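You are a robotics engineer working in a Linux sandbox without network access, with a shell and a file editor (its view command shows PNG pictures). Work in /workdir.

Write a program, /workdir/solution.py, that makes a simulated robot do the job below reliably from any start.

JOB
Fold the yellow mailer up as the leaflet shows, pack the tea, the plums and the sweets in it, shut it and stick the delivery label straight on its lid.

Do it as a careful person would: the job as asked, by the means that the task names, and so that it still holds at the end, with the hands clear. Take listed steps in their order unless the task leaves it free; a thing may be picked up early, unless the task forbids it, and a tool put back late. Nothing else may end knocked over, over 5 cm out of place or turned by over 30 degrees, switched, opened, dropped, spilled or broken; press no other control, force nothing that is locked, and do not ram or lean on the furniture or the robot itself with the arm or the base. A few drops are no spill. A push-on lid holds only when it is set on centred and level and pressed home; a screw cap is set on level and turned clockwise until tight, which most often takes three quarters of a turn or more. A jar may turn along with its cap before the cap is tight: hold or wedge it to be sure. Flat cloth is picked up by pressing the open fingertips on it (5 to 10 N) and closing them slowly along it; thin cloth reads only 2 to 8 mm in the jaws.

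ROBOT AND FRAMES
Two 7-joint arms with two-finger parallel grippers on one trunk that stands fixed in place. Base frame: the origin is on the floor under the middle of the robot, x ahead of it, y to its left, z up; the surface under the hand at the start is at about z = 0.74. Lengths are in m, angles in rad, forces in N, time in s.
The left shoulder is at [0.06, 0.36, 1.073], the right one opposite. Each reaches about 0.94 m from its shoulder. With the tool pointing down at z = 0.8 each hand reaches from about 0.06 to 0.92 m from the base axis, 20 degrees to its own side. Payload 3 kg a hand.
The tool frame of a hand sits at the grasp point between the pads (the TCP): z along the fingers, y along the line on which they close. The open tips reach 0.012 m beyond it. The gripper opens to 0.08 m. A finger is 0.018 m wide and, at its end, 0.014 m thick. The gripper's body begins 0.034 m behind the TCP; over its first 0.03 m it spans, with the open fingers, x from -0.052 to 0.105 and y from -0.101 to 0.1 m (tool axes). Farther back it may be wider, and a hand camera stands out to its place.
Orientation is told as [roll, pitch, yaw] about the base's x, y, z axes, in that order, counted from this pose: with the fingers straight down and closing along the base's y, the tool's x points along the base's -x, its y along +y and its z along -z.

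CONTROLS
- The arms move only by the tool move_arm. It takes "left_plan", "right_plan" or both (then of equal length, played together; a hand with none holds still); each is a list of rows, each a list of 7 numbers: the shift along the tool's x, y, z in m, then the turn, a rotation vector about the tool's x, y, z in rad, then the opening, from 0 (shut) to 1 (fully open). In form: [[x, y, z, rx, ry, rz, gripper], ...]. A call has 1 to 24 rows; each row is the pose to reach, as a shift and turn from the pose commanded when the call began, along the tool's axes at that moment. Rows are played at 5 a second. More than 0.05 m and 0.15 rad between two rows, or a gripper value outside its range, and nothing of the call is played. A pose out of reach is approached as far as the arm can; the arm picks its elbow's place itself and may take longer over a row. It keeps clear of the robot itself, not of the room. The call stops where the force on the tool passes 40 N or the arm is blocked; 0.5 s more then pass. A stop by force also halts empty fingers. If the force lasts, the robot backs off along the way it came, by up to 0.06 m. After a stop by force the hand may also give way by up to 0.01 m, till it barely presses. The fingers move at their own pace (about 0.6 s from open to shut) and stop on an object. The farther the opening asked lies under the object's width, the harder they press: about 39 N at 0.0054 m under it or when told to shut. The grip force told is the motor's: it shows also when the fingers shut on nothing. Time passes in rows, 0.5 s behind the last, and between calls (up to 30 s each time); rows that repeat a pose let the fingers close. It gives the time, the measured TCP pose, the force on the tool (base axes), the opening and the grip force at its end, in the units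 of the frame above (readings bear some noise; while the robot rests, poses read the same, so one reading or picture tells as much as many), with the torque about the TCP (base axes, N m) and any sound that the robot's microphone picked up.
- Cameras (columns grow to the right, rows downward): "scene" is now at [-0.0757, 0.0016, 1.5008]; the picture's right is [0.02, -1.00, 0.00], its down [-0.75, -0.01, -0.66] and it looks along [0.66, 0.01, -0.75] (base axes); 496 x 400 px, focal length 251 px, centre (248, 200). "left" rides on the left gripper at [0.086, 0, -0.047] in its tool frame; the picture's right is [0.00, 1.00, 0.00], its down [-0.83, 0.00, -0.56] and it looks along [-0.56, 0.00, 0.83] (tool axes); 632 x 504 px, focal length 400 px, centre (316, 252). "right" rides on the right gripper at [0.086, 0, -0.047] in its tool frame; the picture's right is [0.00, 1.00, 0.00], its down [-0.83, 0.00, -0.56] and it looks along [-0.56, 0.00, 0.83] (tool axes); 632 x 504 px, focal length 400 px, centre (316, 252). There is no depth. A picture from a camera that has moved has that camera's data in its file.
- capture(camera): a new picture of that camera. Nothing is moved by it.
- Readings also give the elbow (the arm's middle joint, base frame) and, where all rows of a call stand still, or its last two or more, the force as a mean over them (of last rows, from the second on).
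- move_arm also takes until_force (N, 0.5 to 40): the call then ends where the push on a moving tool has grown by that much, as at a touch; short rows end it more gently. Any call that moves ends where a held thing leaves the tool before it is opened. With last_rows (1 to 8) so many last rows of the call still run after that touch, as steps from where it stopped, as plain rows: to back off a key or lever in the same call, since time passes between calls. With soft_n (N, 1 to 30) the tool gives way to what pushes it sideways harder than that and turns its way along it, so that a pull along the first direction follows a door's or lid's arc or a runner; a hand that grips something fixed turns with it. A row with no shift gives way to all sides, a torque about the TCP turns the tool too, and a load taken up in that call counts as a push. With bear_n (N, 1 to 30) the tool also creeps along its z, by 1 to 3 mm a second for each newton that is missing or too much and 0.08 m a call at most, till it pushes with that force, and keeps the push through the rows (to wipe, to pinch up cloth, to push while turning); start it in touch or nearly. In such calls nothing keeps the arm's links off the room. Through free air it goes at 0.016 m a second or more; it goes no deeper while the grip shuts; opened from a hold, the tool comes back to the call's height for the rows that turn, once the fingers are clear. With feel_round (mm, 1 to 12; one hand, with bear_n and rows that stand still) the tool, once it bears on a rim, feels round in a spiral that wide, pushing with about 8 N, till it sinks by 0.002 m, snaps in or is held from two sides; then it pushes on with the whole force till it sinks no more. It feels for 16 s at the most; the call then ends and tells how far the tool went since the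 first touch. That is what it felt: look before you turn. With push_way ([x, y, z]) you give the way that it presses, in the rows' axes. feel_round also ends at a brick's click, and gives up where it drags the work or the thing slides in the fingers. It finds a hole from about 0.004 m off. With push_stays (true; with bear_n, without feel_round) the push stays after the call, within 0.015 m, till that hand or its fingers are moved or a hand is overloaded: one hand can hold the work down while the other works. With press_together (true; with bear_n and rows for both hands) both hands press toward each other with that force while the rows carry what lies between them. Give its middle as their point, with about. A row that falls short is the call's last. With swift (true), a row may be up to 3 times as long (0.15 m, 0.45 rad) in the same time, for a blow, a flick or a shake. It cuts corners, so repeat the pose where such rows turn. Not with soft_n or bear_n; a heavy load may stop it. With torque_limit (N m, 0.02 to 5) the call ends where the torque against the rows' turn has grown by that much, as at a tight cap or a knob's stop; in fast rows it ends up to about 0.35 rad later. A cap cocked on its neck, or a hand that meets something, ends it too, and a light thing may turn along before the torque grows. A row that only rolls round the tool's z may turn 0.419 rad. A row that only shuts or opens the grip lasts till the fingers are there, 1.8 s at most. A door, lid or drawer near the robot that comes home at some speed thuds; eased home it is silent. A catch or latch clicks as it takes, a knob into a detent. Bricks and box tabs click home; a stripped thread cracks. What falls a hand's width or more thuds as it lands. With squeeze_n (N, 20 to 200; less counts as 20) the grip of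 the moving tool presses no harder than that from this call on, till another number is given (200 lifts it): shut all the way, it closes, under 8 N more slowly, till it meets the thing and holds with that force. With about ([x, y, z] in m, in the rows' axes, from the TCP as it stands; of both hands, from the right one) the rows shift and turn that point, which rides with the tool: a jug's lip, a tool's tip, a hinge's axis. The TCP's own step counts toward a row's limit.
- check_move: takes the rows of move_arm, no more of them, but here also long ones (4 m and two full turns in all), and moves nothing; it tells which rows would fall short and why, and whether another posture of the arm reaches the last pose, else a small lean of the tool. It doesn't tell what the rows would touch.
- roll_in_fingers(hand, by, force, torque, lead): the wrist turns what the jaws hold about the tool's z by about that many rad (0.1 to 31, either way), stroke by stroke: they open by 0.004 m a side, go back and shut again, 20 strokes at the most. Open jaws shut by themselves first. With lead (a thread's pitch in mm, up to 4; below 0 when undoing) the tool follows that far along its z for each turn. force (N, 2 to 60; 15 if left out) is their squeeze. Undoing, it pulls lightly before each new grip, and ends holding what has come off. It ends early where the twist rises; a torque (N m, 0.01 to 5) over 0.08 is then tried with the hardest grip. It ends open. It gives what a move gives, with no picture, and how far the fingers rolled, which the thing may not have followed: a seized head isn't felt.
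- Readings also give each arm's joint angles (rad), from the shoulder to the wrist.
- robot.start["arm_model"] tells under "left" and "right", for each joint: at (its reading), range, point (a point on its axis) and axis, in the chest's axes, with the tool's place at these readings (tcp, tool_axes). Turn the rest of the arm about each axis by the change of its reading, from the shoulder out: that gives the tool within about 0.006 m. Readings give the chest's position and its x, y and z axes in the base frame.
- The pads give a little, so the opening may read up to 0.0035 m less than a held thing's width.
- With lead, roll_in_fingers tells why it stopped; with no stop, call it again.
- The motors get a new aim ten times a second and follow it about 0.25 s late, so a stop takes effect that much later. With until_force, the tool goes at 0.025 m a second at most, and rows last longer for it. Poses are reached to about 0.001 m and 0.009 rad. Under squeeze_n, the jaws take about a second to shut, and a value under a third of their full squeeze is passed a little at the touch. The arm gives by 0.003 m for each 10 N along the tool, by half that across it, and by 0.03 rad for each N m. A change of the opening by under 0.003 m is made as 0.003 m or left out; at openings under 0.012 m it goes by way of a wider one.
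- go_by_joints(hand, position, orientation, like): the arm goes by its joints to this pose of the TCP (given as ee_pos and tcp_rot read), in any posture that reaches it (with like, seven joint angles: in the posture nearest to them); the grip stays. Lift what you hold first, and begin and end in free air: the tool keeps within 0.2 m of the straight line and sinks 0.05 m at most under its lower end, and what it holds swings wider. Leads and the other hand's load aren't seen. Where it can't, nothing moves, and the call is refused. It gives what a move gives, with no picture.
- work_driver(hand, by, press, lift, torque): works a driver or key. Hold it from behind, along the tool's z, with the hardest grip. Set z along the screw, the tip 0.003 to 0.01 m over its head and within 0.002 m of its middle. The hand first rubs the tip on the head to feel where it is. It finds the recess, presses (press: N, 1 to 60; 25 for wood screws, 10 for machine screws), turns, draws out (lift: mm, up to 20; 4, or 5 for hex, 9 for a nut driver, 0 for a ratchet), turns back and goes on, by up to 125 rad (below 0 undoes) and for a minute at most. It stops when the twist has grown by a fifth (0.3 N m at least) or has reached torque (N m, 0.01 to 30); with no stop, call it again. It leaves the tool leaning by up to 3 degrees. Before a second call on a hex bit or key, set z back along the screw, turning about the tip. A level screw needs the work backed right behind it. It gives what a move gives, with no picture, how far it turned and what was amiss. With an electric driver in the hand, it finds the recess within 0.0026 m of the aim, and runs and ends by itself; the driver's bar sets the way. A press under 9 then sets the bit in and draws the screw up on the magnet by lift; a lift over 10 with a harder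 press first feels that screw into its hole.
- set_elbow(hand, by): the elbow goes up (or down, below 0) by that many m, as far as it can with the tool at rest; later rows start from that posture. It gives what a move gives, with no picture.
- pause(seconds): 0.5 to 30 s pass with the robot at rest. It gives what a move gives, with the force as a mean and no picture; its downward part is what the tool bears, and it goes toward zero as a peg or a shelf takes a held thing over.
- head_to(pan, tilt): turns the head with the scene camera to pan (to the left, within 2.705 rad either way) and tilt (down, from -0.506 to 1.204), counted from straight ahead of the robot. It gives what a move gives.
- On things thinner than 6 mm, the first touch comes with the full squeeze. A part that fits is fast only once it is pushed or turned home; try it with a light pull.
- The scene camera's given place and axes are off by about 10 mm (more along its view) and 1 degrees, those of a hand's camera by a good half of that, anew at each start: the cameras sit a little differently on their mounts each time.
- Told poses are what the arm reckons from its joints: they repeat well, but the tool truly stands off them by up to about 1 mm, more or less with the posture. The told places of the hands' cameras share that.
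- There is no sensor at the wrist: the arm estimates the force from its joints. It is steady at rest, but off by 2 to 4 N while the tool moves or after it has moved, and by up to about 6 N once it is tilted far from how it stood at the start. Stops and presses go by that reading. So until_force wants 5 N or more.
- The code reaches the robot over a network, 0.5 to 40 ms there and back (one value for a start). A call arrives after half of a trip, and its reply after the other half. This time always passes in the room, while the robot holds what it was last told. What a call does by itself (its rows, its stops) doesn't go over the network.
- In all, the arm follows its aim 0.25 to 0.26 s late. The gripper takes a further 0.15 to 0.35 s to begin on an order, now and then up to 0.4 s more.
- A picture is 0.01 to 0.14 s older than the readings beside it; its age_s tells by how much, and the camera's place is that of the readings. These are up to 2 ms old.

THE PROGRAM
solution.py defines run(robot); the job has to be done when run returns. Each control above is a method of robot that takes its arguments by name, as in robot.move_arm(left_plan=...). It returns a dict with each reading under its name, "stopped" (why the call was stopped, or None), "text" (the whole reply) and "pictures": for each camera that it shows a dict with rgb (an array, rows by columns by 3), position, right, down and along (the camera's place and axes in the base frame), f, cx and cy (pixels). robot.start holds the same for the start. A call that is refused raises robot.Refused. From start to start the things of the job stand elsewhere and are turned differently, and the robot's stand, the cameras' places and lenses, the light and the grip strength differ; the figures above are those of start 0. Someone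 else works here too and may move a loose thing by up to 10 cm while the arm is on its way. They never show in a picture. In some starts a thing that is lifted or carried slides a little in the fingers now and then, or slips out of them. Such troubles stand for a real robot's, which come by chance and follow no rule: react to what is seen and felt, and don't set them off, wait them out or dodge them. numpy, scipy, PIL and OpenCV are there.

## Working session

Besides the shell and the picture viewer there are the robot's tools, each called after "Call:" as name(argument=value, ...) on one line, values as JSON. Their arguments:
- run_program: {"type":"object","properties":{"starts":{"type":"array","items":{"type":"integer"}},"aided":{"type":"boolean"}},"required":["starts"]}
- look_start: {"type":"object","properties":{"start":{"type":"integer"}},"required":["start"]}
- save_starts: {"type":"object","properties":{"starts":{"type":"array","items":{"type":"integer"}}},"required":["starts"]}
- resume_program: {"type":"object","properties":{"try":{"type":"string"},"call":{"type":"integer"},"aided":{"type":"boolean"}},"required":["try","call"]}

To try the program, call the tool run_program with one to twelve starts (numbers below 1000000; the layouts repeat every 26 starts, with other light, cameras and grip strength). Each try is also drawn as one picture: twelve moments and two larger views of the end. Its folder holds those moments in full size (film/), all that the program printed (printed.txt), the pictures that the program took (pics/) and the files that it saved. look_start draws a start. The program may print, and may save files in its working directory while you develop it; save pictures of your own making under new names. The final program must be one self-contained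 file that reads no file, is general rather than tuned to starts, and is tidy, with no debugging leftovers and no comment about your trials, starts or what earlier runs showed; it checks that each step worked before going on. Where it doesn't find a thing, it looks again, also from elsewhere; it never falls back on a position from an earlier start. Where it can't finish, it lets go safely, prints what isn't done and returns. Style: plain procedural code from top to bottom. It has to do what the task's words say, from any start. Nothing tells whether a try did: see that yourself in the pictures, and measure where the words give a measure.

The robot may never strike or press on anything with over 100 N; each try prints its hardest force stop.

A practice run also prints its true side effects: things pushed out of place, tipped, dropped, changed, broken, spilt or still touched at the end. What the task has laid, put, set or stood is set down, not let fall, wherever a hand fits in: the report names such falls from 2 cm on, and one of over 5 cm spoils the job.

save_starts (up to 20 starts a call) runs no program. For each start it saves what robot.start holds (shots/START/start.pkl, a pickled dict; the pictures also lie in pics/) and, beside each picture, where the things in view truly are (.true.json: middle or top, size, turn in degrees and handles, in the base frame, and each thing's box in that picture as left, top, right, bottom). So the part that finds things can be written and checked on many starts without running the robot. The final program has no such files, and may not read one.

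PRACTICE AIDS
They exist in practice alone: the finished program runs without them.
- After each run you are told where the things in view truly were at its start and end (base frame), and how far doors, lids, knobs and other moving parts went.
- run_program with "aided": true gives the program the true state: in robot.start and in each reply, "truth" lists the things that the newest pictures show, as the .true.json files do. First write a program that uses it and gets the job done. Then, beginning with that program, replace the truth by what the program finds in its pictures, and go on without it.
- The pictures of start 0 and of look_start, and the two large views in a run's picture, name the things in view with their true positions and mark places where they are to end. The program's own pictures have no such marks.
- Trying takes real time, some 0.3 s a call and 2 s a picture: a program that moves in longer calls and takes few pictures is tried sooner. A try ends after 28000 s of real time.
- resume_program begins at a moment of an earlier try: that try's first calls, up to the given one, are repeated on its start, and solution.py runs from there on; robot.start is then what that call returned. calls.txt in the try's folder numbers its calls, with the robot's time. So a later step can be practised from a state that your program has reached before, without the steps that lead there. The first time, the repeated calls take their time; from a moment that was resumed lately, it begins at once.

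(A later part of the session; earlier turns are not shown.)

```bash
cd /workdir && wc -l dev/src/*.py && ls runs | tail -12
```

```text
  225 dev/src/a_core.py
   97 dev/src/b_model.py
  210 dev/src/c_see.py
  186 dev/src/d1_look.py
   95 dev/src/d2_plan.py
  412 dev/src/e_fold.py
  112 dev/src/f_pack.py
  132 dev/src/g_shut.py
   82 dev/src/h_label.py
   72 dev/src/i_job.py
   91 dev/src/z_dev.py
 1714 total
064_start7
065_start7
066_start7
067_start7
068_start11
068_start23
069_start0
069_start12
069_start17
069_start25
069_start5
069_start7
```

```bash
cd /workdir && cat dev/src/a_core.py dev/src/b_model.py
```

```text
"""Folds the yellow mailer, packs the three cartons in it, shuts it and labels it."""
import re

import cv2
import numpy as np
from scipy.spatial.transform import Rotation

DEG = np.pi / 180
TABLE = 0.74            # height of the table top
TIP = 0.012             # the finger tips lie this far beyond the TCP
FULL = 0.08             # widest opening
UP = np.array([0.0, 0.0, 1.0])
TOOL_DOWN = np.diag([-1.0, 1.0, -1.0])
HAND = {1: 'right', -1: 'left'}     # a side is +1 (right) or -1 (left)

world = {}              # the robot, its last reading, the hands' aims and what is known of the scene


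class Failed(Exception):
    """A step did not work."""


def check(condition, trouble):
    if not condition:
        raise Failed(trouble)


# ---------------------------------------------------------------- geometry

def vec(*values):
    return np.array(values, float)


def unit(v):
    return np.asarray(v, float) / np.linalg.norm(v)


def turned(rotvec):
    return cv2.Rodrigues(np.array(rotvec, float))[0]


def turn_of(matrix):
    return Rotation.from_matrix(matrix).as_rotvec()


def about_z(angle):
    return turned([0, 0, angle])


def way(degrees):
    return vec(np.cos(degrees * DEG), np.sin(degrees * DEG))


def wrap(angle, period=2 * np.pi):
    return (angle + period / 2) % period - period / 2


def tool_axes(camera, lean=(0, 0)):
    """Axes of a hand that points down with its camera toward the bearing `camera`,
    its wrist then leant by `lean` degrees toward x and y."""
    x = vec(*way(camera), 0)
    upright = np.array([x, np.cross(-UP, x), -UP]).T
    return turned(vec(-lean[1], lean[0], 0) * DEG) @ upright


def placed(points, place):
    """Base coordinates of points that are given in the frame of a place (x, y, yaw) on the table."""
    return np.asarray(points, float) @ about_z(place[2]).T + vec(place[0], place[1], TABLE)


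def in_base(point):
    return placed(point, world['mailer'])


def in_mailer(point):
    x, y, yaw = world['mailer']
    return about_z(-yaw) @ (np.asarray(point, float) - vec(x, y, TABLE))


def pose_at(side, point, axes, width, spot=(0, 0, TIP), place=None):
    """The pose (position, axes, opening) that puts `spot` of the tool on `point` of the mailer's frame, or that of `place`.
    All is given as for the right hand and is mirrored for the left."""
    place = world['mailer'] if place is None else place
    mirror = vec(side, 1, 1)
    position = (np.asarray(point, float) - axes @ np.asarray(spot, float)) * mirror
    axes = axes * mirror[:, None] * vec(1, side, 1)
    return placed(position, place), about_z(place[2]) @ axes, width


def spot_now(side, spot=(0, 0, TIP)):
    """Where `spot` of the tool stands in the mailer's frame, mirrored as in pose_at."""
    position, axes, _ = measured(side)
    return in_mailer(position + axes @ (vec(*spot) * vec(1, side, 1))) * vec(side, 1, 1)


def shifted(pose, shift=(0, 0, 0), width=None):
    return pose[0] + np.asarray(shift, float), pose[1], pose[2] if width is None else width


# ---------------------------------------------------------------- motion

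def reading(side, name):
    return world['reading'][HAND[side] + '_' + name]


def measured(side):
    axes = Rotation.from_euler('xyz', reading(side, 'tcp_rot')).as_matrix() @ TOOL_DOWN
    return np.array(reading(side, 'ee_pos')), axes, reading(side, 'opening')


def aim(side):
    return world['aim'][side]


def resync(side):
    """Takes the measured pose as the commanded one; true in free air and after a stop."""
    world['aim'][side] = measured(side)[:2] + (aim(side)[2],)


def split(start, path, step, turn, ease):
    """Cuts a path of poses into rows; with `ease` the last rows grow shorter."""
    rows = []
    for index, end in enumerate(path):
        shift, rotvec = end[0] - start[0], turn_of(end[1] @ start[1].T)
        count = max(np.linalg.norm(shift) / step, np.linalg.norm(rotvec) / turn)
        parts = list(np.arange(1, max(1, np.ceil(count - 1e-6)) + 1))
        if ease and index == len(path) - 1 and np.linalg.norm(shift) / len(parts) > 0.012:
            parts[-1:] = [parts[-1] - 0.45, parts[-1] - 0.13, parts[-1]]
        for part in np.array(parts) / parts[-1]:
            rows.append((start[0] + shift * part, turned(rotvec * part) @ start[1], end[2]))
        start = end
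    return rows


def plan_rows(start, rows):
    return [[float(v) for v in (*(start[1].T @ (position - start[0])), *turn_of(start[1].T @ axes),
                                np.clip(width / FULL, 0, 1))] for position, axes, width in rows]


def note_reply(reply):
    world['reading'] = reply
    world['heard'] += str(reply.get('heard') or '')


def move_both(paths, step=0.045, turn=0.14, ease=True, **options):
    """Moves the hands along their paths. Returns why they stopped, or None."""
    rows = {side: split(aim(side), path, step, turn, ease) for side, path in paths.items()}
    count = max(len(r) for r in rows.values())
    rows = {side: r + r[-1:] * (count - len(r)) for side, r in rows.items()}
    for side in paths:
        world['doing'][side] = 'moving'
    done = 0
    while done < count:
        batch = {side: r[done:done + 24] for side, r in rows.items()}
        plans = {HAND[side] + '_plan': plan_rows(aim(side), r) for side, r in batch.items()}
        note_reply(world['robot'].move_arm(**plans, **options))
        stop = world['reading']['stopped']
        for side, r in batch.items():
            world['aim'][side] = r[-1]
        if stop:
            for side in paths:
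                resync(side)
            row = re.search(r'row (\d+)', stop)
            if 'left the tool' not in stop or not row:
                return stop
            done += int(row.group(1))
            rest = {side: r[min(done, count - 1):] for side, r in rows.items()}
            return move_both(rest, step * 1.2, turn, False, **options)
        for side in paths:
            if np.linalg.norm(measured(side)[0] - aim(side)[0]) > 0.025:
                resync(side)
                return 'the %s hand fell short' % HAND[side]
        done += 24
    return None


def move(side, *path, **options):
    """Moves one hand along a path on which nothing should stop it."""
    stop = move_both({side: path}, **options)
    check(not stop, stop)


def feel(side, pose, force=6, step=0.0008):
    """Creeps toward a pose and tells whether the hand met something."""
    return move_both({side: [pose]}, step=step, ease=False, until_force=force) is not None


def set_width(side, width, **options):
    move(side, shifted(aim(side), width=width), **options)


def wait(seconds):
    note_reply(world['robot'].pause(seconds=seconds))


def swing(side, pose, wrist=0.0):
    """Goes to a pose by the joints, with the elbow up and the forearm rolled by about `wrist`."""
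    orientation = Rotation.from_matrix(pose[1] @ TOOL_DOWN).as_euler('xyz')
    world['doing'][side] = 'moving'
    try:
        note_reply(world['robot'].go_by_joints(hand=HAND[side], position=pose[0].tolist(), orientation=orientation.tolist(),
                                               like=[0, 0, 0, 2.4, wrist, 0.6, -1.5 * side - 0.8 * wrist]))
    except world['robot'].Refused as refusal:
        raise Failed(str(refusal))
    resync(side)
    check(not world['reading']['stopped'], world['reading']['stopped'])


def bear_down(side, force, doing='pressing'):
    """Presses straight down and keeps the push while the other hand works."""
    push = [float(v) for v in aim(side)[1].T @ -UP]
    stop = move_both({side: [aim(side)] * 8}, bear_n=force, push_way=push, push_stays=True)
    resync(side)
    check(not stop, stop)
    world['doing'][side] = doing


def draw_back(side):
    """Takes a hand off what it touches and back along its fingers."""
    resync(side)
    lifted = shifted(aim(side), UP * 0.011)
    move_both({side: [lifted, shifted(lifted, -0.02 * lifted[1][:, 2])]}, step=0.011, ease=False)
    resync(side)


# ---------------------------------------------------------------- the things
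# The mailer's frame: origin under the middle of its base, x along its length to the right, y toward the lid.
# A panel is (parent, a point on its crease, the way it extends, outline on the flat blank).

HALF_CARD = 0.0015
CARTONS = {'tea': (0.044, 0.078, 0.024), 'plums': (0.040, 0.072, 0.022), 'sweets': (0.040, 0.064, 0.018)}
LABEL = (0.06, 0.08, 0.0005)
FEEDER = (0.12, 0.118, 0.075)
FEEDER_BEHIND = 0.043   # from the middle of the label to that of its feeder
LID_TOP = 0.063


def strip(half_width, y0, y1):
    return [(-half_width, y0), (half_width, y0), (half_width, y1), (-half_width, y1)]


def mailer_panels():
    corner = [(0.0605 + 0.022 * np.cos(a), 0.263 + 0.022 * np.sin(a)) for a in np.linspace(0, np.pi / 2, 4)]
    tuck = [(0.0825, 0.230)] + corner
    ear = [(0.095, 0.061), (0.144, 0.061), (0.1475, 0.065), (0.1475, 0.1005), (0.1235, 0.1145), (0.095, 0.1165)]
    wing = [(0.0875, 0.121), (0.0985, 0.123), (0.1095, 0.130), (0.1215, 0.143), (0.139, 0.169),
            (0.139, 0.206), (0.0875, 0.224)]
    panels = {
        'base': (None, (0, 0), (0, 0), strip(0.098, -0.058, 0.058)),
        'front': ('base', (0, -0.058), (0, -1), strip(0.095, -0.119, -0.058)),
        'back': ('base', (0, 0.058), (0, 1), strip(0.095, 0.058, 0.118)),
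        'lid': ('back', (0, 0.118), (0, 1), strip(0.0875, 0.118, 0.230)),
        'tuck': ('lid', (0, 0.230), (0, 1), tuck + [(-x, y) for x, y in tuck[::-1]]),
    }
    for side in HAND:
        for name, parent, crease, outline in [
                ('front ear', 'front', 0.095, [(x, -y) for x, y in ear]),
                ('back ear', 'back', 0.095, ear),
                ('wing', 'lid', 0.0875, wing),
                ('outer', 'base', 0.098, [(0.098, -0.059), (0.159, -0.059), (0.159, 0.059), (0.098, 0.059)]),
                ('top', ('outer', side), 0.159, [(0.159, -0.057), (0.166, -0.055), (0.166, 0.055), (0.159, 0.057)]),
                ('inner', ('top', side), 0.166, [(0.166, -0.055), (0.2245, -0.052), (0.2245, 0.052), (0.166, 0.055)])]:
            panels[name, side] = (parent, (side * crease, 0), (side, 0), [(side * x, y) for x, y in outline])
    return panels


PANELS = mailer_panels()


def prism(outline, low, high):
    """The corners of a solid with this outline."""
    return np.array([(x, y, z) for z in (low, high) for x, y in outline])


CARD = {name: prism(panel[3], 0, 2 * HALF_CARD) for name, panel in PANELS.items()}


def panel_places(angles):
    """For each panel the turn and shift that take it from the flat blank to its folded place.
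    By the angle 'rock' the whole mailer has tipped back about its back crease."""
    def about(crease, outward, angle):
        fold = turned(vec(outward[1], -outward[0], 0) * angle * DEG)
        hinge = vec(*crease, HALF_CARD)
        return fold, hinge - fold @ hinge

    places = {'base': about((0, 0.058), (0, -1), angles.get('rock', 0))}
    for name, (parent, crease, outward, _) in PANELS.items():
        if parent:
            (axes, shift), (fold, offset) = places[parent], about(crease, outward, angles.get(name, 0))
            places[name] = axes @ fold, shift + axes @ offset
    return places


def place_of(values):
    return vec(values['x'], values['y'], values['yaw'] * DEG)


def values_of(place):
    return {'x': place[0], 'y': place[1], 'yaw': place[2] / DEG}


def mailer_solids(values):
    return [placed(CARD[name] @ axes.T + shift, place_of(values)) for name, (axes, shift) in panel_places(values).items()]


def block(size, low=0.0, y=0.0):
    return prism(strip(size[0] / 2, y - size[1] / 2, y + size[1] / 2), low, low + size[2])


def finger_solids(side):
    position, axes, width = measured(side)
    finger = np.vstack([prism(strip(0.011, -0.005, 0.016), -0.008, 0.014), prism(strip(0.013, 0, 0.03), -0.04, -0.02)])
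    return [position + ((finger + vec(0, width / 2, 0)) * vec(1, sign, 1)) @ axes.T for sign in (1, -1)]


def arm_solids(side):
    """Rough solids round the hand, its camera, the wrist and the forearm."""
    position, axes, _ = measured(side)
    parts = [block((0.075, 0.21, 0.085), -0.115), block((0.11, 0.11, 0.2), -0.31), block((0.17, 0.04, 0.07), -0.1) + vec(0.025, 0, 0)]
    cube = block((0.15, 0.15, 0.15), -0.075)
    forearm = np.vstack([cube + position - 0.26 * axes[:, 2], cube + reading(side, 'elbow')])
    return [position + part @ axes.T for part in parts] + [forearm]
```

```bash
cd /workdir && cat dev/src/c_see.py dev/src/d1_look.py
```

```text
# ---------------------------------------------------------------- seeing
# A thing is a list of convex solids. Its place and its angles are found by fitting their outline to a colour map.

HUES = {'mailer': (32, 64, 0.62), 'sweets': (8, 33, 0.6), 'tea': (125, 190, 0.5), 'plums': (275, 345, 0.42)}
CAMERAS = ('scene', 'left', 'right')


def project(view, points, mount=None):
    """Pixels and depths of points. `mount` is how far the camera sits off its told place and axes."""
    mount = world['mounts'][view['camera']] if mount is None else mount
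    local = ((points - view['position']) @ view['axes'] - mount[:3]) @ turned(mount[3:])
    depth = np.maximum(local[..., 2], 0.005)
    return view['centre'] + view['f'] * local[..., :2] / depth[..., None], depth


def on_plane(view, pixels, height=0.0):
    """Where the rays of pixels meet the level plane at `height` over the table."""
    mount = world['mounts'][view['camera']]
    rays = np.concatenate([(pixels - view['centre']) / view['f'], np.ones_like(pixels[..., :1])], -1)
    rays = rays @ (view['axes'] @ turned(mount[3:])).T
    eye = view['position'] + view['axes'] @ mount[:3]
    return eye + rays * (TABLE + height - eye[2]) / np.minimum(rays[..., 2:], -0.01)


def sample(image, pixels):
    pixels = np.asarray(pixels, np.float32)
    return cv2.remap(image, pixels[..., 0], pixels[..., 1], cv2.INTER_LINEAR, borderMode=cv2.BORDER_REPLICATE)


def painted(view, solids, shrink=1):
    """The pixels that the solids cover, in a picture `shrink` times smaller."""
    mask = np.zeros([n // shrink for n in view['value'].shape], np.uint8)
    for solid in solids:
        pixels, depth = project(view, solid)
        if depth.min() > 0.01:
            cv2.fillConvexPoly(mask, cv2.convexHull((((pixels + 0.5) / shrink - 0.5) * 8).astype(np.int32)), 1, shift=3)
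    return mask > 0


def pixel_grid(view):
    rows, columns = view['value'].shape
    return np.dstack(np.meshgrid(np.arange(columns), np.arange(rows))).astype(float)


def make_view(camera, picture, arms):
    """A picture balanced on the grey of the table, with the pixels that show the table and those that an arm hides."""
    rgb = picture['rgb'].astype(np.float32)
    view = {'camera': camera, 'position': np.array(picture['position']), 'f': picture['f'],
            'axes': np.array([picture['right'], picture['down'], picture['along']]).T,
            'centre': vec(picture['cx'], picture['cy']) - 0.5, 'value': rgb.max(2)}
    view['hidden'] = painted(view, arms)
    ground = on_plane(view, pixel_grid(view))
    view['table'] = (abs(ground[..., 0] - world['edge'] - 0.25) < 0.25) & (abs(ground[..., 1]) < 0.57)
    seen = cv2.blur(rgb, (5, 5))[view['table'] & ~view['hidden']]
    seen = (seen if len(seen) > 2000 else rgb.reshape(-1, 3))[::7]
    blue = seen[:, 2] / (seen.sum(1) + 1)
    grey = np.median(seen[blue > np.percentile(blue, 90) - 0.05], 0)
    hsv = cv2.cvtColor(cv2.GaussianBlur(rgb * (grey.mean() / grey), (0, 0), 0.6), cv2.COLOR_RGB2HSV)
    view.update(hue=hsv[..., 0], saturation=hsv[..., 1] * hsv[..., 2] / (hsv[..., 2] + 8), value=hsv[..., 2] / grey.mean())
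    return view


def take_view(camera):
    picture = world['robot'].capture(camera=camera)['pictures'][camera]
    arms = [solid for side in HAND for solid in finger_solids(side) + arm_solids(side) * (HAND[side] != camera)]
    return make_view(camera, picture, arms)


def colour_map(view, name):
    """About 1 where the picture has the colour of that thing, 0 on the table."""
    low, high, saturation = HUES[name]
    return (view['saturation'] / saturation * ((view['hue'] > low) & (view['hue'] < high))).astype(np.float32)


def outline_samples(view, solids, mount):
    """Points along the common outline of the solids: the two corners each lies between, its part of the way, its normal."""
    corners = np.vstack(solids)
    pixels, depth = project(view, corners, mount)
    hulls, pairs, parts = [], [], []
    for first, solid in zip(np.cumsum([0] + [len(s) for s in solids]), solids):
        if depth[first:first + len(solid)].min() < 0.02:
            continue
        hull = first + cv2.convexHull(pixels[first:first + len(solid)].astype(np.float32), returnPoints=False).ravel()
        hulls.append(hull)
        for a, b in zip(hull, np.roll(hull, -1)):
            count = int(np.linalg.norm(corners[a] - corners[b]) / 0.005) * (np.linalg.norm(pixels[a] - pixels[b]) > 2)
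            pairs += [(a, b)] * count
            parts += list((np.arange(count) + 0.5) / max(count, 1))
    pairs, parts = np.array(pairs, int).reshape(-1, 2), np.array(parts)[:, None]

    def normals_of(a, b):
        along = pixels[b] - pixels[a]
        return along[:, ::-1] * vec(1, -1) / (np.linalg.norm(along, axis=1, keepdims=True) + 1e-9)

    normals = normals_of(*pairs.T)
    spots = project(view, corners[pairs[:, 0]] * (1 - parts) + corners[pairs[:, 1]] * parts, mount)[0]
    keep = ((spots > 4) & (spots < vec(*view['value'].shape[::-1]) - 5)).all(1)
    for hull in hulls:
        sides = normals_of(hull, np.roll(hull, -1))
        for out in (0.3, 3.5):
            keep &= ((spots + out * normals) @ sides.T - (pixels[hull] * sides).sum(1)).max(1) > 0
    keep[keep] = ~view['hidden'][spots[keep, 1].astype(int), spots[keep, 0].astype(int)]
    return pairs[keep], parts[keep], normals[keep]


def find_edges(colour, spots, normals, reach):
    """How far out along each normal, within `reach` pixels, the colour ends; NaN where it doesn't."""
    taps = np.linspace(-1, 1, 33) * reach[:, None]
    profile = sample(colour, spots[:, None] + taps[..., None] * normals[:, None])
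    high, low = profile.max(1, keepdims=True), profile.min(1, keepdims=True)
    profile = profile - (np.minimum(high, 1.2) + low) / 2
    ends = (profile[:, :-1] > 0) & (profile[:, 1:] <= 0) & (high - low > 0.45)
    crossing = taps[:, :-1] + np.diff(taps) * profile[:, :-1] / np.maximum(-np.diff(profile), 1e-6)
    crossing = np.where(ends, crossing, np.inf)
    best = crossing[np.arange(len(spots)), abs(crossing).argmin(1)]
    return np.where(np.isfinite(best), best, np.nan)


def fit_outline(views, colours, build, guess, spread, reaches=(0.012, 0.007, 0.004, 0.003, 0.003)):
    """Refines the values named in `spread`, which tells how far each may be off its guess.
    Returns the values and, for each view, how many points of the outline were in sight and how many of them fit."""
    names, prior = list(spread), np.array(list(spread.values()))

    def values_at(change):
        return {**guess, **{name: guess.get(name, 0) + step for name, step in zip(names, change * prior)}}

    def mount_of(values, view):
        return world['mounts'][view['camera']] + [values.get((view['camera'], i), 0) for i in range(6)]

    def spots_of(values, samples):
        corners = np.vstack(build(values))
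        return [project(view, corners[pairs[:, 0]] * (1 - parts) + corners[pairs[:, 1]] * parts, mount_of(values, view))
                for view, (pairs, parts, _) in zip(views, samples)]

    def outward(values, samples):
        return np.concatenate([(spots * s[2]).sum(1) for (spots, _), s in zip(spots_of(values, samples), samples)])

    change, counts = np.zeros(len(names)), []
    for reach in reaches:
        values = values_at(change)
        samples = [outline_samples(view, build(values), mount_of(values, view)) for view in views]
        gaps, noise = [], []
        for view, colour, (spots, depth), (_, _, normals) in zip(views, colours, spots_of(values, samples), samples):
            gaps.append(find_edges(colour, spots, normals, reach * view['f'] / depth + 2) if len(spots) else depth)
            noise.append(np.hypot(0.5, 0.0006 * view['f'] / depth))
        counts = [(len(g), int((abs(g) < 2.5 * n).sum())) for g, n in zip(gaps, noise)]
        gaps, noise = np.concatenate(gaps), np.concatenate(noise)
        found, now = np.isfinite(gaps), outward(values, samples)
        slopes = np.array([outward(values_at(change + 0.01 * step), samples) - now for step in np.eye(len(names))]).T / 0.01
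        slopes, gaps = (slopes / noise[:, None])[found], (gaps / noise)[found]
        step = np.zeros(len(names))
        for _ in range(6):
            weighted = slopes.T * 0.3 / (1 + ((gaps - slopes @ step) / (reach * 400)) ** 2)
            step = np.linalg.solve(weighted @ slopes + np.eye(len(names)), weighted @ gaps - change)
        change += step
    return values_at(change), np.array(counts)


def area_score(views, colours, build, centre):
    """Makes a function that tells how much of the colour, in square cm, a thing covers, less how much of other colours."""
    gains = []
    for view, colour in zip(views, colours):
        shrink = 2 if view['camera'] == 'scene' else 4
        gain = np.where(colour > 0.5, np.where(view['table'], 1, 0.3 * (view['saturation'] < 0.85)), -1) * ~view['hidden']
        gain = cv2.resize(gain.astype(np.float32), [n // shrink for n in gain.shape[::-1]], interpolation=cv2.INTER_AREA)
        gains.append((view, shrink, gain * (100 * shrink * np.linalg.norm(view['position'] - centre) / view['f']) ** 2))

    def score(values):
        solids = build(values)
        return sum(gain[painted(view, solids, shrink)].sum() for view, shrink, gain in gains)

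    return score


def climb(score, values, steps, rounds=3):
    """Changes one value at a time for as long as the score grows, in ever smaller steps."""
    best = score(values)
    for scale in 0.5 ** np.arange(rounds):
        for _ in range(12):
            before = best
            for name, step in steps.items():
                for sign in (1, -1):
                    trial = {**values, name: values[name] + sign * step * scale}
                    gain = score(trial)
                    if gain > best + 0.2:
                        values, best = trial, gain
                        break
            if best == before:
                break
    return values, best


def opened(mask, size):
    """The mask without its parts that are thinner than `size` pixels."""
    return cv2.morphologyEx(mask.astype(np.uint8), cv2.MORPH_OPEN, np.ones((size, size)))


def blobs(mask, least):
    """The pixels of the mask's blobs of at least that size, the largest first."""
    count, labels, stats, _ = cv2.connectedComponentsWithStats(mask.astype(np.uint8))
    order = [i for i in 1 + np.argsort(-stats[1:, cv2.CC_STAT_AREA]) if stats[i, cv2.CC_STAT_AREA] >= least]
    return [np.argwhere(labels == i)[:, ::-1].astype(float) for i in order[:10]]


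def from_above(view, image, xs, ys):
    """The picture laid out on the table, with x down its rows and y along its columns."""
    x, y = np.meshgrid(xs, ys, indexing='ij')
    return sample(image.astype(np.float32), project(view, np.dstack([x, y, np.full_like(x, TABLE)]))[0])


# ---------------------------------------------------------------- looking

def view_pose(side, tip=(0.24, -0.05, 0.25), camera=0, lean=(8, 0), place=None):
    """A pose beside the mailer, clear of its lid, from which the hand's camera sees it."""
    x, y, yaw = world['mailer'] if place is None else place
    square = -90 * DEG + np.clip(wrap(yaw + 90 * DEG), -0.4, 0.4)
    return pose_at(side, tip, tool_axes(camera, lean), FULL, place=vec(np.clip(x, 0.47, world['edge'] + 0.28), y, square))


def park(side, place=None):
    """Takes a hand up and out to its view pose."""
    if world['doing'][side] == 'parked':
        return
    if world['doing'][side] != 'moving':
        draw_back(side)
    position, axes, width = aim(side)
    clear = position + UP * max(0, TABLE + 0.13 - position[2])
    beside = view_pose(side, (0.2 - 0.07 * axes[2, 2], -0.05, 0.2), place=place)[0]
    move_both({side: [(clear, axes, width), (beside, axes, FULL)]})
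    swing(side, view_pose(side, place=place))
    world['doing'][side] = 'parked'


def park_both():
    for side in sorted(HAND, key=lambda side: world['doing'][side] != 'moving'):
        park(side)


def parked_views():
    return [take_view('scene')] + [take_view(HAND[side]) for side in HAND if world['doing'][side] == 'parked']


def look(*panels):
    """Measures where the mailer stands and how far the named panels are folded."""
    views = parked_views()
    values, fit = measure_mailer(views, {**world['folds'], **values_of(world['mailer'])}, panels)
    values = dev_look(views, panels, values, fit)
    world['mailer'] = place_of(values)
    world['folds'].update({name: values[name] for name in world['folds']})


def measure_mailer(views, guess, panels):
    colours = [colour_map(view, 'mailer') for view in views]
    score = area_score(views, colours, mailer_solids, in_base((0, 0, 0)))
    for name in panels:
        guess[name] = max(range(0, 131, 6), key=lambda angle: score({**guess, name: angle}))
    guess = climb(score, guess, {'x': 0.008, 'y': 0.008, 'yaw': 3, **dict.fromkeys(panels, 6)})[0]
    spread = {'x': 0.01, 'y': 0.01, 'yaw': 3, **{name: 3 for name, angle in world['folds'].items() if angle > 5}, **dict.fromkeys(panels, 8)}
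    values, counts = fit_outline(views, colours, mailer_solids, guess, spread)
    return values, counts[:, 1].sum() / max(counts[:, 0].sum(), 1)


def find_table_edge(view):
    """The x at which the grey of the table top begins."""
    xs = np.arange(0.1, 0.7, 0.002)
    colour = np.percentile(from_above(view, view['saturation'], xs, np.arange(-0.45, 0.45, 0.01)), 30, axis=1)
    step = 10 + np.argmax([colour[i - 8:i].mean() - colour[i:i + 8].mean() - colour[i:i + 60].mean() for i in range(10, 220)])
    part = colour[step - 5:step + 7]
    top = part.argmax()
    return np.interp(-(part[top] + part[-1]) / 2, -np.minimum.accumulate(part[top:]), xs[step - 5 + top:step + 7])


def find_blank(view):
    """Searches the scene picture for the flat blank."""
    colour = colour_map(view, 'mailer')
    spots = blobs(opened((colour > 0.5) & view['table'], 3), 300)
    check(spots, 'the mailer was not seen')
    middle = on_plane(view, spots[0]).mean(0)
    score = area_score([view], [colour], mailer_solids, middle)
    trials = [values_of(vec(*middle[:2] - 0.06 * way(yaw + 90), yaw * DEG)) for yaw in range(0, 360, 15)]
    trials = [climb(score, trial, {'x': 0.02, 'y': 0.02, 'yaw': 6}) for trial in sorted(trials, key=score)[-4:]]
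    return max(trials, key=lambda trial: trial[1])[0]


def map_table(view):
    """Finds the bare parts of the table top, the foot of the leaflet and roughly the label on its feeder."""
    xs, ys = np.arange(0, 0.7, 0.005) + world['edge'], np.arange(-0.75, 0.75, 0.005)
    x, y = np.meshgrid(xs, ys, indexing='ij')
    value, saturation, hidden = (from_above(view, view[name], xs, ys) for name in ('value', 'saturation', 'hidden'))
    grey, light = (saturation < 0.25) & (hidden < 0.5), np.log(value + 0.01)
    terms = np.dstack([np.ones_like(x), x, y, x * y, y * y])
    bare = grey & (x < xs[84]) & (abs(y) < 0.55) & (abs(light) < 0.5)
    for limit in (0.25, 0.15, 0.1, 0.07):
        excess = light - terms @ np.linalg.lstsq(terms[bare], light[bare], rcond=None)[0]
        bare &= abs(excess) < limit

    def points_of(cells):
        return np.c_[xs[cells[:, 1].astype(int)], ys[cells[:, 0].astype(int)]]

    roomy = cv2.erode((grey & (abs(excess) < 0.25)).astype(np.uint8), np.ones((21, 21)), borderValue=0) > 0
    world['bare'] = np.c_[x[roomy], y[roomy]][::7]
    leaflet = blobs(opened(grey & (excess > 0.15) & (x > xs[70]) & (abs(y) < 0.5), 2), 200)
    feeder = blobs(opened((excess < -0.45) & (saturation < 0.5) & (hidden < 0.5) & (abs(y) < 0.68) & (x > xs[6]) & (x < xs[124]), 5), 150)
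    check(leaflet and feeder, 'the leaflet or the label feeder was not seen')
    foot = points_of(leaflet[0])
    world['leaflet'] = np.array([(foot[foot[:, 1] == column, 0].min(), column) for column in np.unique(foot[:, 1])])
    middle = points_of(feeder[0]).mean(0)
    world['label'] = vec(*on_plane(view, project(view, vec(*middle, TABLE))[0], FEEDER[2] * 0.7)[:2] - vec(0.02, 0), -90 * DEG)


def survey():
    """Finds the table and the things on it, and learns from views of the flat blank how the cameras sit on their mounts."""
    note_reply(world['robot'].head_to(pan=0.0, tilt=0.85))
    move_both({side: [(vec(0.45, -0.3 * side, TABLE + 0.42), tool_axes(-90 * side), FULL)] for side in HAND})
    world['edge'] = find_table_edge(take_view('scene'))
    views = [take_view(camera) for camera in CAMERAS]
    guess = find_blank(views[0])
    world['mailer'] = place_of(guess)
    for stand in [((0.19, -0.10, 0.27), -80, (22, -5)), ((0.2, 0.02, 0.21), 35, (10, 0)), ()]:
        stop = move_both({side: [view_pose(side, *stand)] for side in HAND})
        check(not stop, stop)
        views += [take_view(HAND[side]) for side in HAND]
    world['doing'] = dict.fromkeys(HAND, 'parked')
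    colours = [colour_map(view, 'mailer') for view in views]
    guess = climb(area_score(views[1:], colours[1:], mailer_solids, in_base((0, 0, 0))), guess, {'x': 0.01, 'y': 0.01, 'yaw': 2})[0]
    spread = {'x': 0.02, 'y': 0.02, 'yaw': 3, **{(camera, i): 0.015 for camera in CAMERAS for i in range(6)}}
    values, counts = fit_outline(views, colours, mailer_solids, guess, spread, (0.025, 0.02, 0.012, 0.007, 0.004, 0.003, 0.003))
    log('survey', counts.tolist(), [np.round([values[c, i] * 1000 for i in range(6)], 1) for c in CAMERAS])
    check((counts[:, 1] > 0.6 * counts[:, 0]).all(), 'the views of the blank do not agree')
    for camera in CAMERAS:
        world['mounts'][camera] += [values[camera, i] for i in range(6)]
    world['mailer'], world['edge'] = place_of(values), find_table_edge(views[0])
    map_table(views[0])
    for name in CARTONS:
        world['cartons'][name] = find_carton(name, views[:1])
    find_label()
    park(1)
    dev_survey()


def carton_solids(name):
    return lambda values: [placed(block(CARTONS[name]), place_of(values))]


def find_carton(name, views):
    """The place of a carton, by the view in which it shows largest."""
    found = []
    for view in views:
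        patches = cv2.morphologyEx((colour_map(view, name) > 0.55).astype(np.uint8), cv2.MORPH_CLOSE, np.ones((3, 3)))
        for pixels in blobs(opened(patches & ~view['hidden'], 2 if view['camera'] == 'scene' else 7), 25):
            hull = cv2.convexHull(pixels.astype(np.int32))
            outline = on_plane(view, hull[:, 0].astype(float), 0.015)[:, :2].astype(np.float32)
            (x, y), size, _ = cv2.minAreaRect(outline)
            if 0.02 < min(size) < 0.09 and 0.045 < max(size) < 0.125 and 0 < x - world['edge'] < 0.6 and abs(y) < 0.66:
                found.append((len(pixels), view, hull, x, y))
    check(found, 'the %s was not seen' % name)
    _, view, hull, x, y = max(found, key=lambda entry: entry[0])
    colour = cv2.fillConvexPoly(np.zeros_like(view['value']), hull, 1)
    score = area_score([{**view, 'table': True}], [colour], carton_solids(name), vec(x, y, TABLE))
    guess = max(({'x': x, 'y': y, 'yaw': yaw} for yaw in range(0, 180, 10)), key=score)
    guess = climb(score, guess, {'x': 0.004, 'y': 0.004, 'yaw': 5})[0]
    return place_of(fit_outline([view], [cv2.blur(colour, (3, 3))], carton_solids(name), guess, {'x': 0.005, 'y': 0.005, 'yaw': 8})[0])


def label_solids(height):
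    return lambda values: [placed(block(LABEL, height), place_of(values))]


def find_label():
    """The right hand looks at the label on its feeder; the label's y points from its free end toward the feeder."""
    for _ in range(3):
        x, y, _ = world['label']
        move(1, (vec(x - 0.03, y, TABLE + 0.22), tool_axes(180), FULL))
        view = take_view('right')
        ground = on_plane(view, pixel_grid(view), FEEDER[2])[..., :2]
        near = (np.linalg.norm(ground - (x, y), axis=2) < 0.13) & ~view['hidden']
        dark = blobs(opened(near & (view['value'] < 0.65) & (view['saturation'] < 0.5), 7), 3000)
        if not dark:
            continue
        feeder = cv2.fillConvexPoly(np.zeros_like(view['value']), cv2.convexHull(np.vstack(dark).astype(np.int32)), 1) > 0
        white = np.percentile(view['value'][feeder], 93)
        colour = np.clip((view['value'] / white - 0.6) / 0.4, 0, 1).astype(np.float32)
        paper = cv2.morphologyEx(((colour > 0.55) & feeder).astype(np.uint8), cv2.MORPH_CLOSE, np.ones((11, 11)))
        for pixels in blobs(opened(paper, 25), 3000)[:1]:
            middle, size, angle = cv2.minAreaRect(on_plane(view, pixels, FEEDER[2])[:, :2].astype(np.float32))
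            yaw = angle + 90 * (size[0] > size[1])
            yaw += 180 * ((on_plane(view, np.vstack(dark), FEEDER[2])[:, :2].mean(0) - middle) @ way(yaw + 90) < 0)
            values, counts = fit_outline([view], [colour], label_solids(FEEDER[2]), {'x': middle[0], 'y': middle[1], 'yaw': wrap(yaw, 360)},
                                         {'x': 0.005, 'y': 0.005, 'yaw': 5}, (0.004, 0.003, 0.002))
            world['label'] = place_of(values)
            log('label', world['label'], size, counts.tolist(), white)
            if counts[0, 1] > 30 and np.linalg.norm(world['label'][:2] - (x, y)) < 0.05:
                return
    raise Failed('the label was not seen')
```

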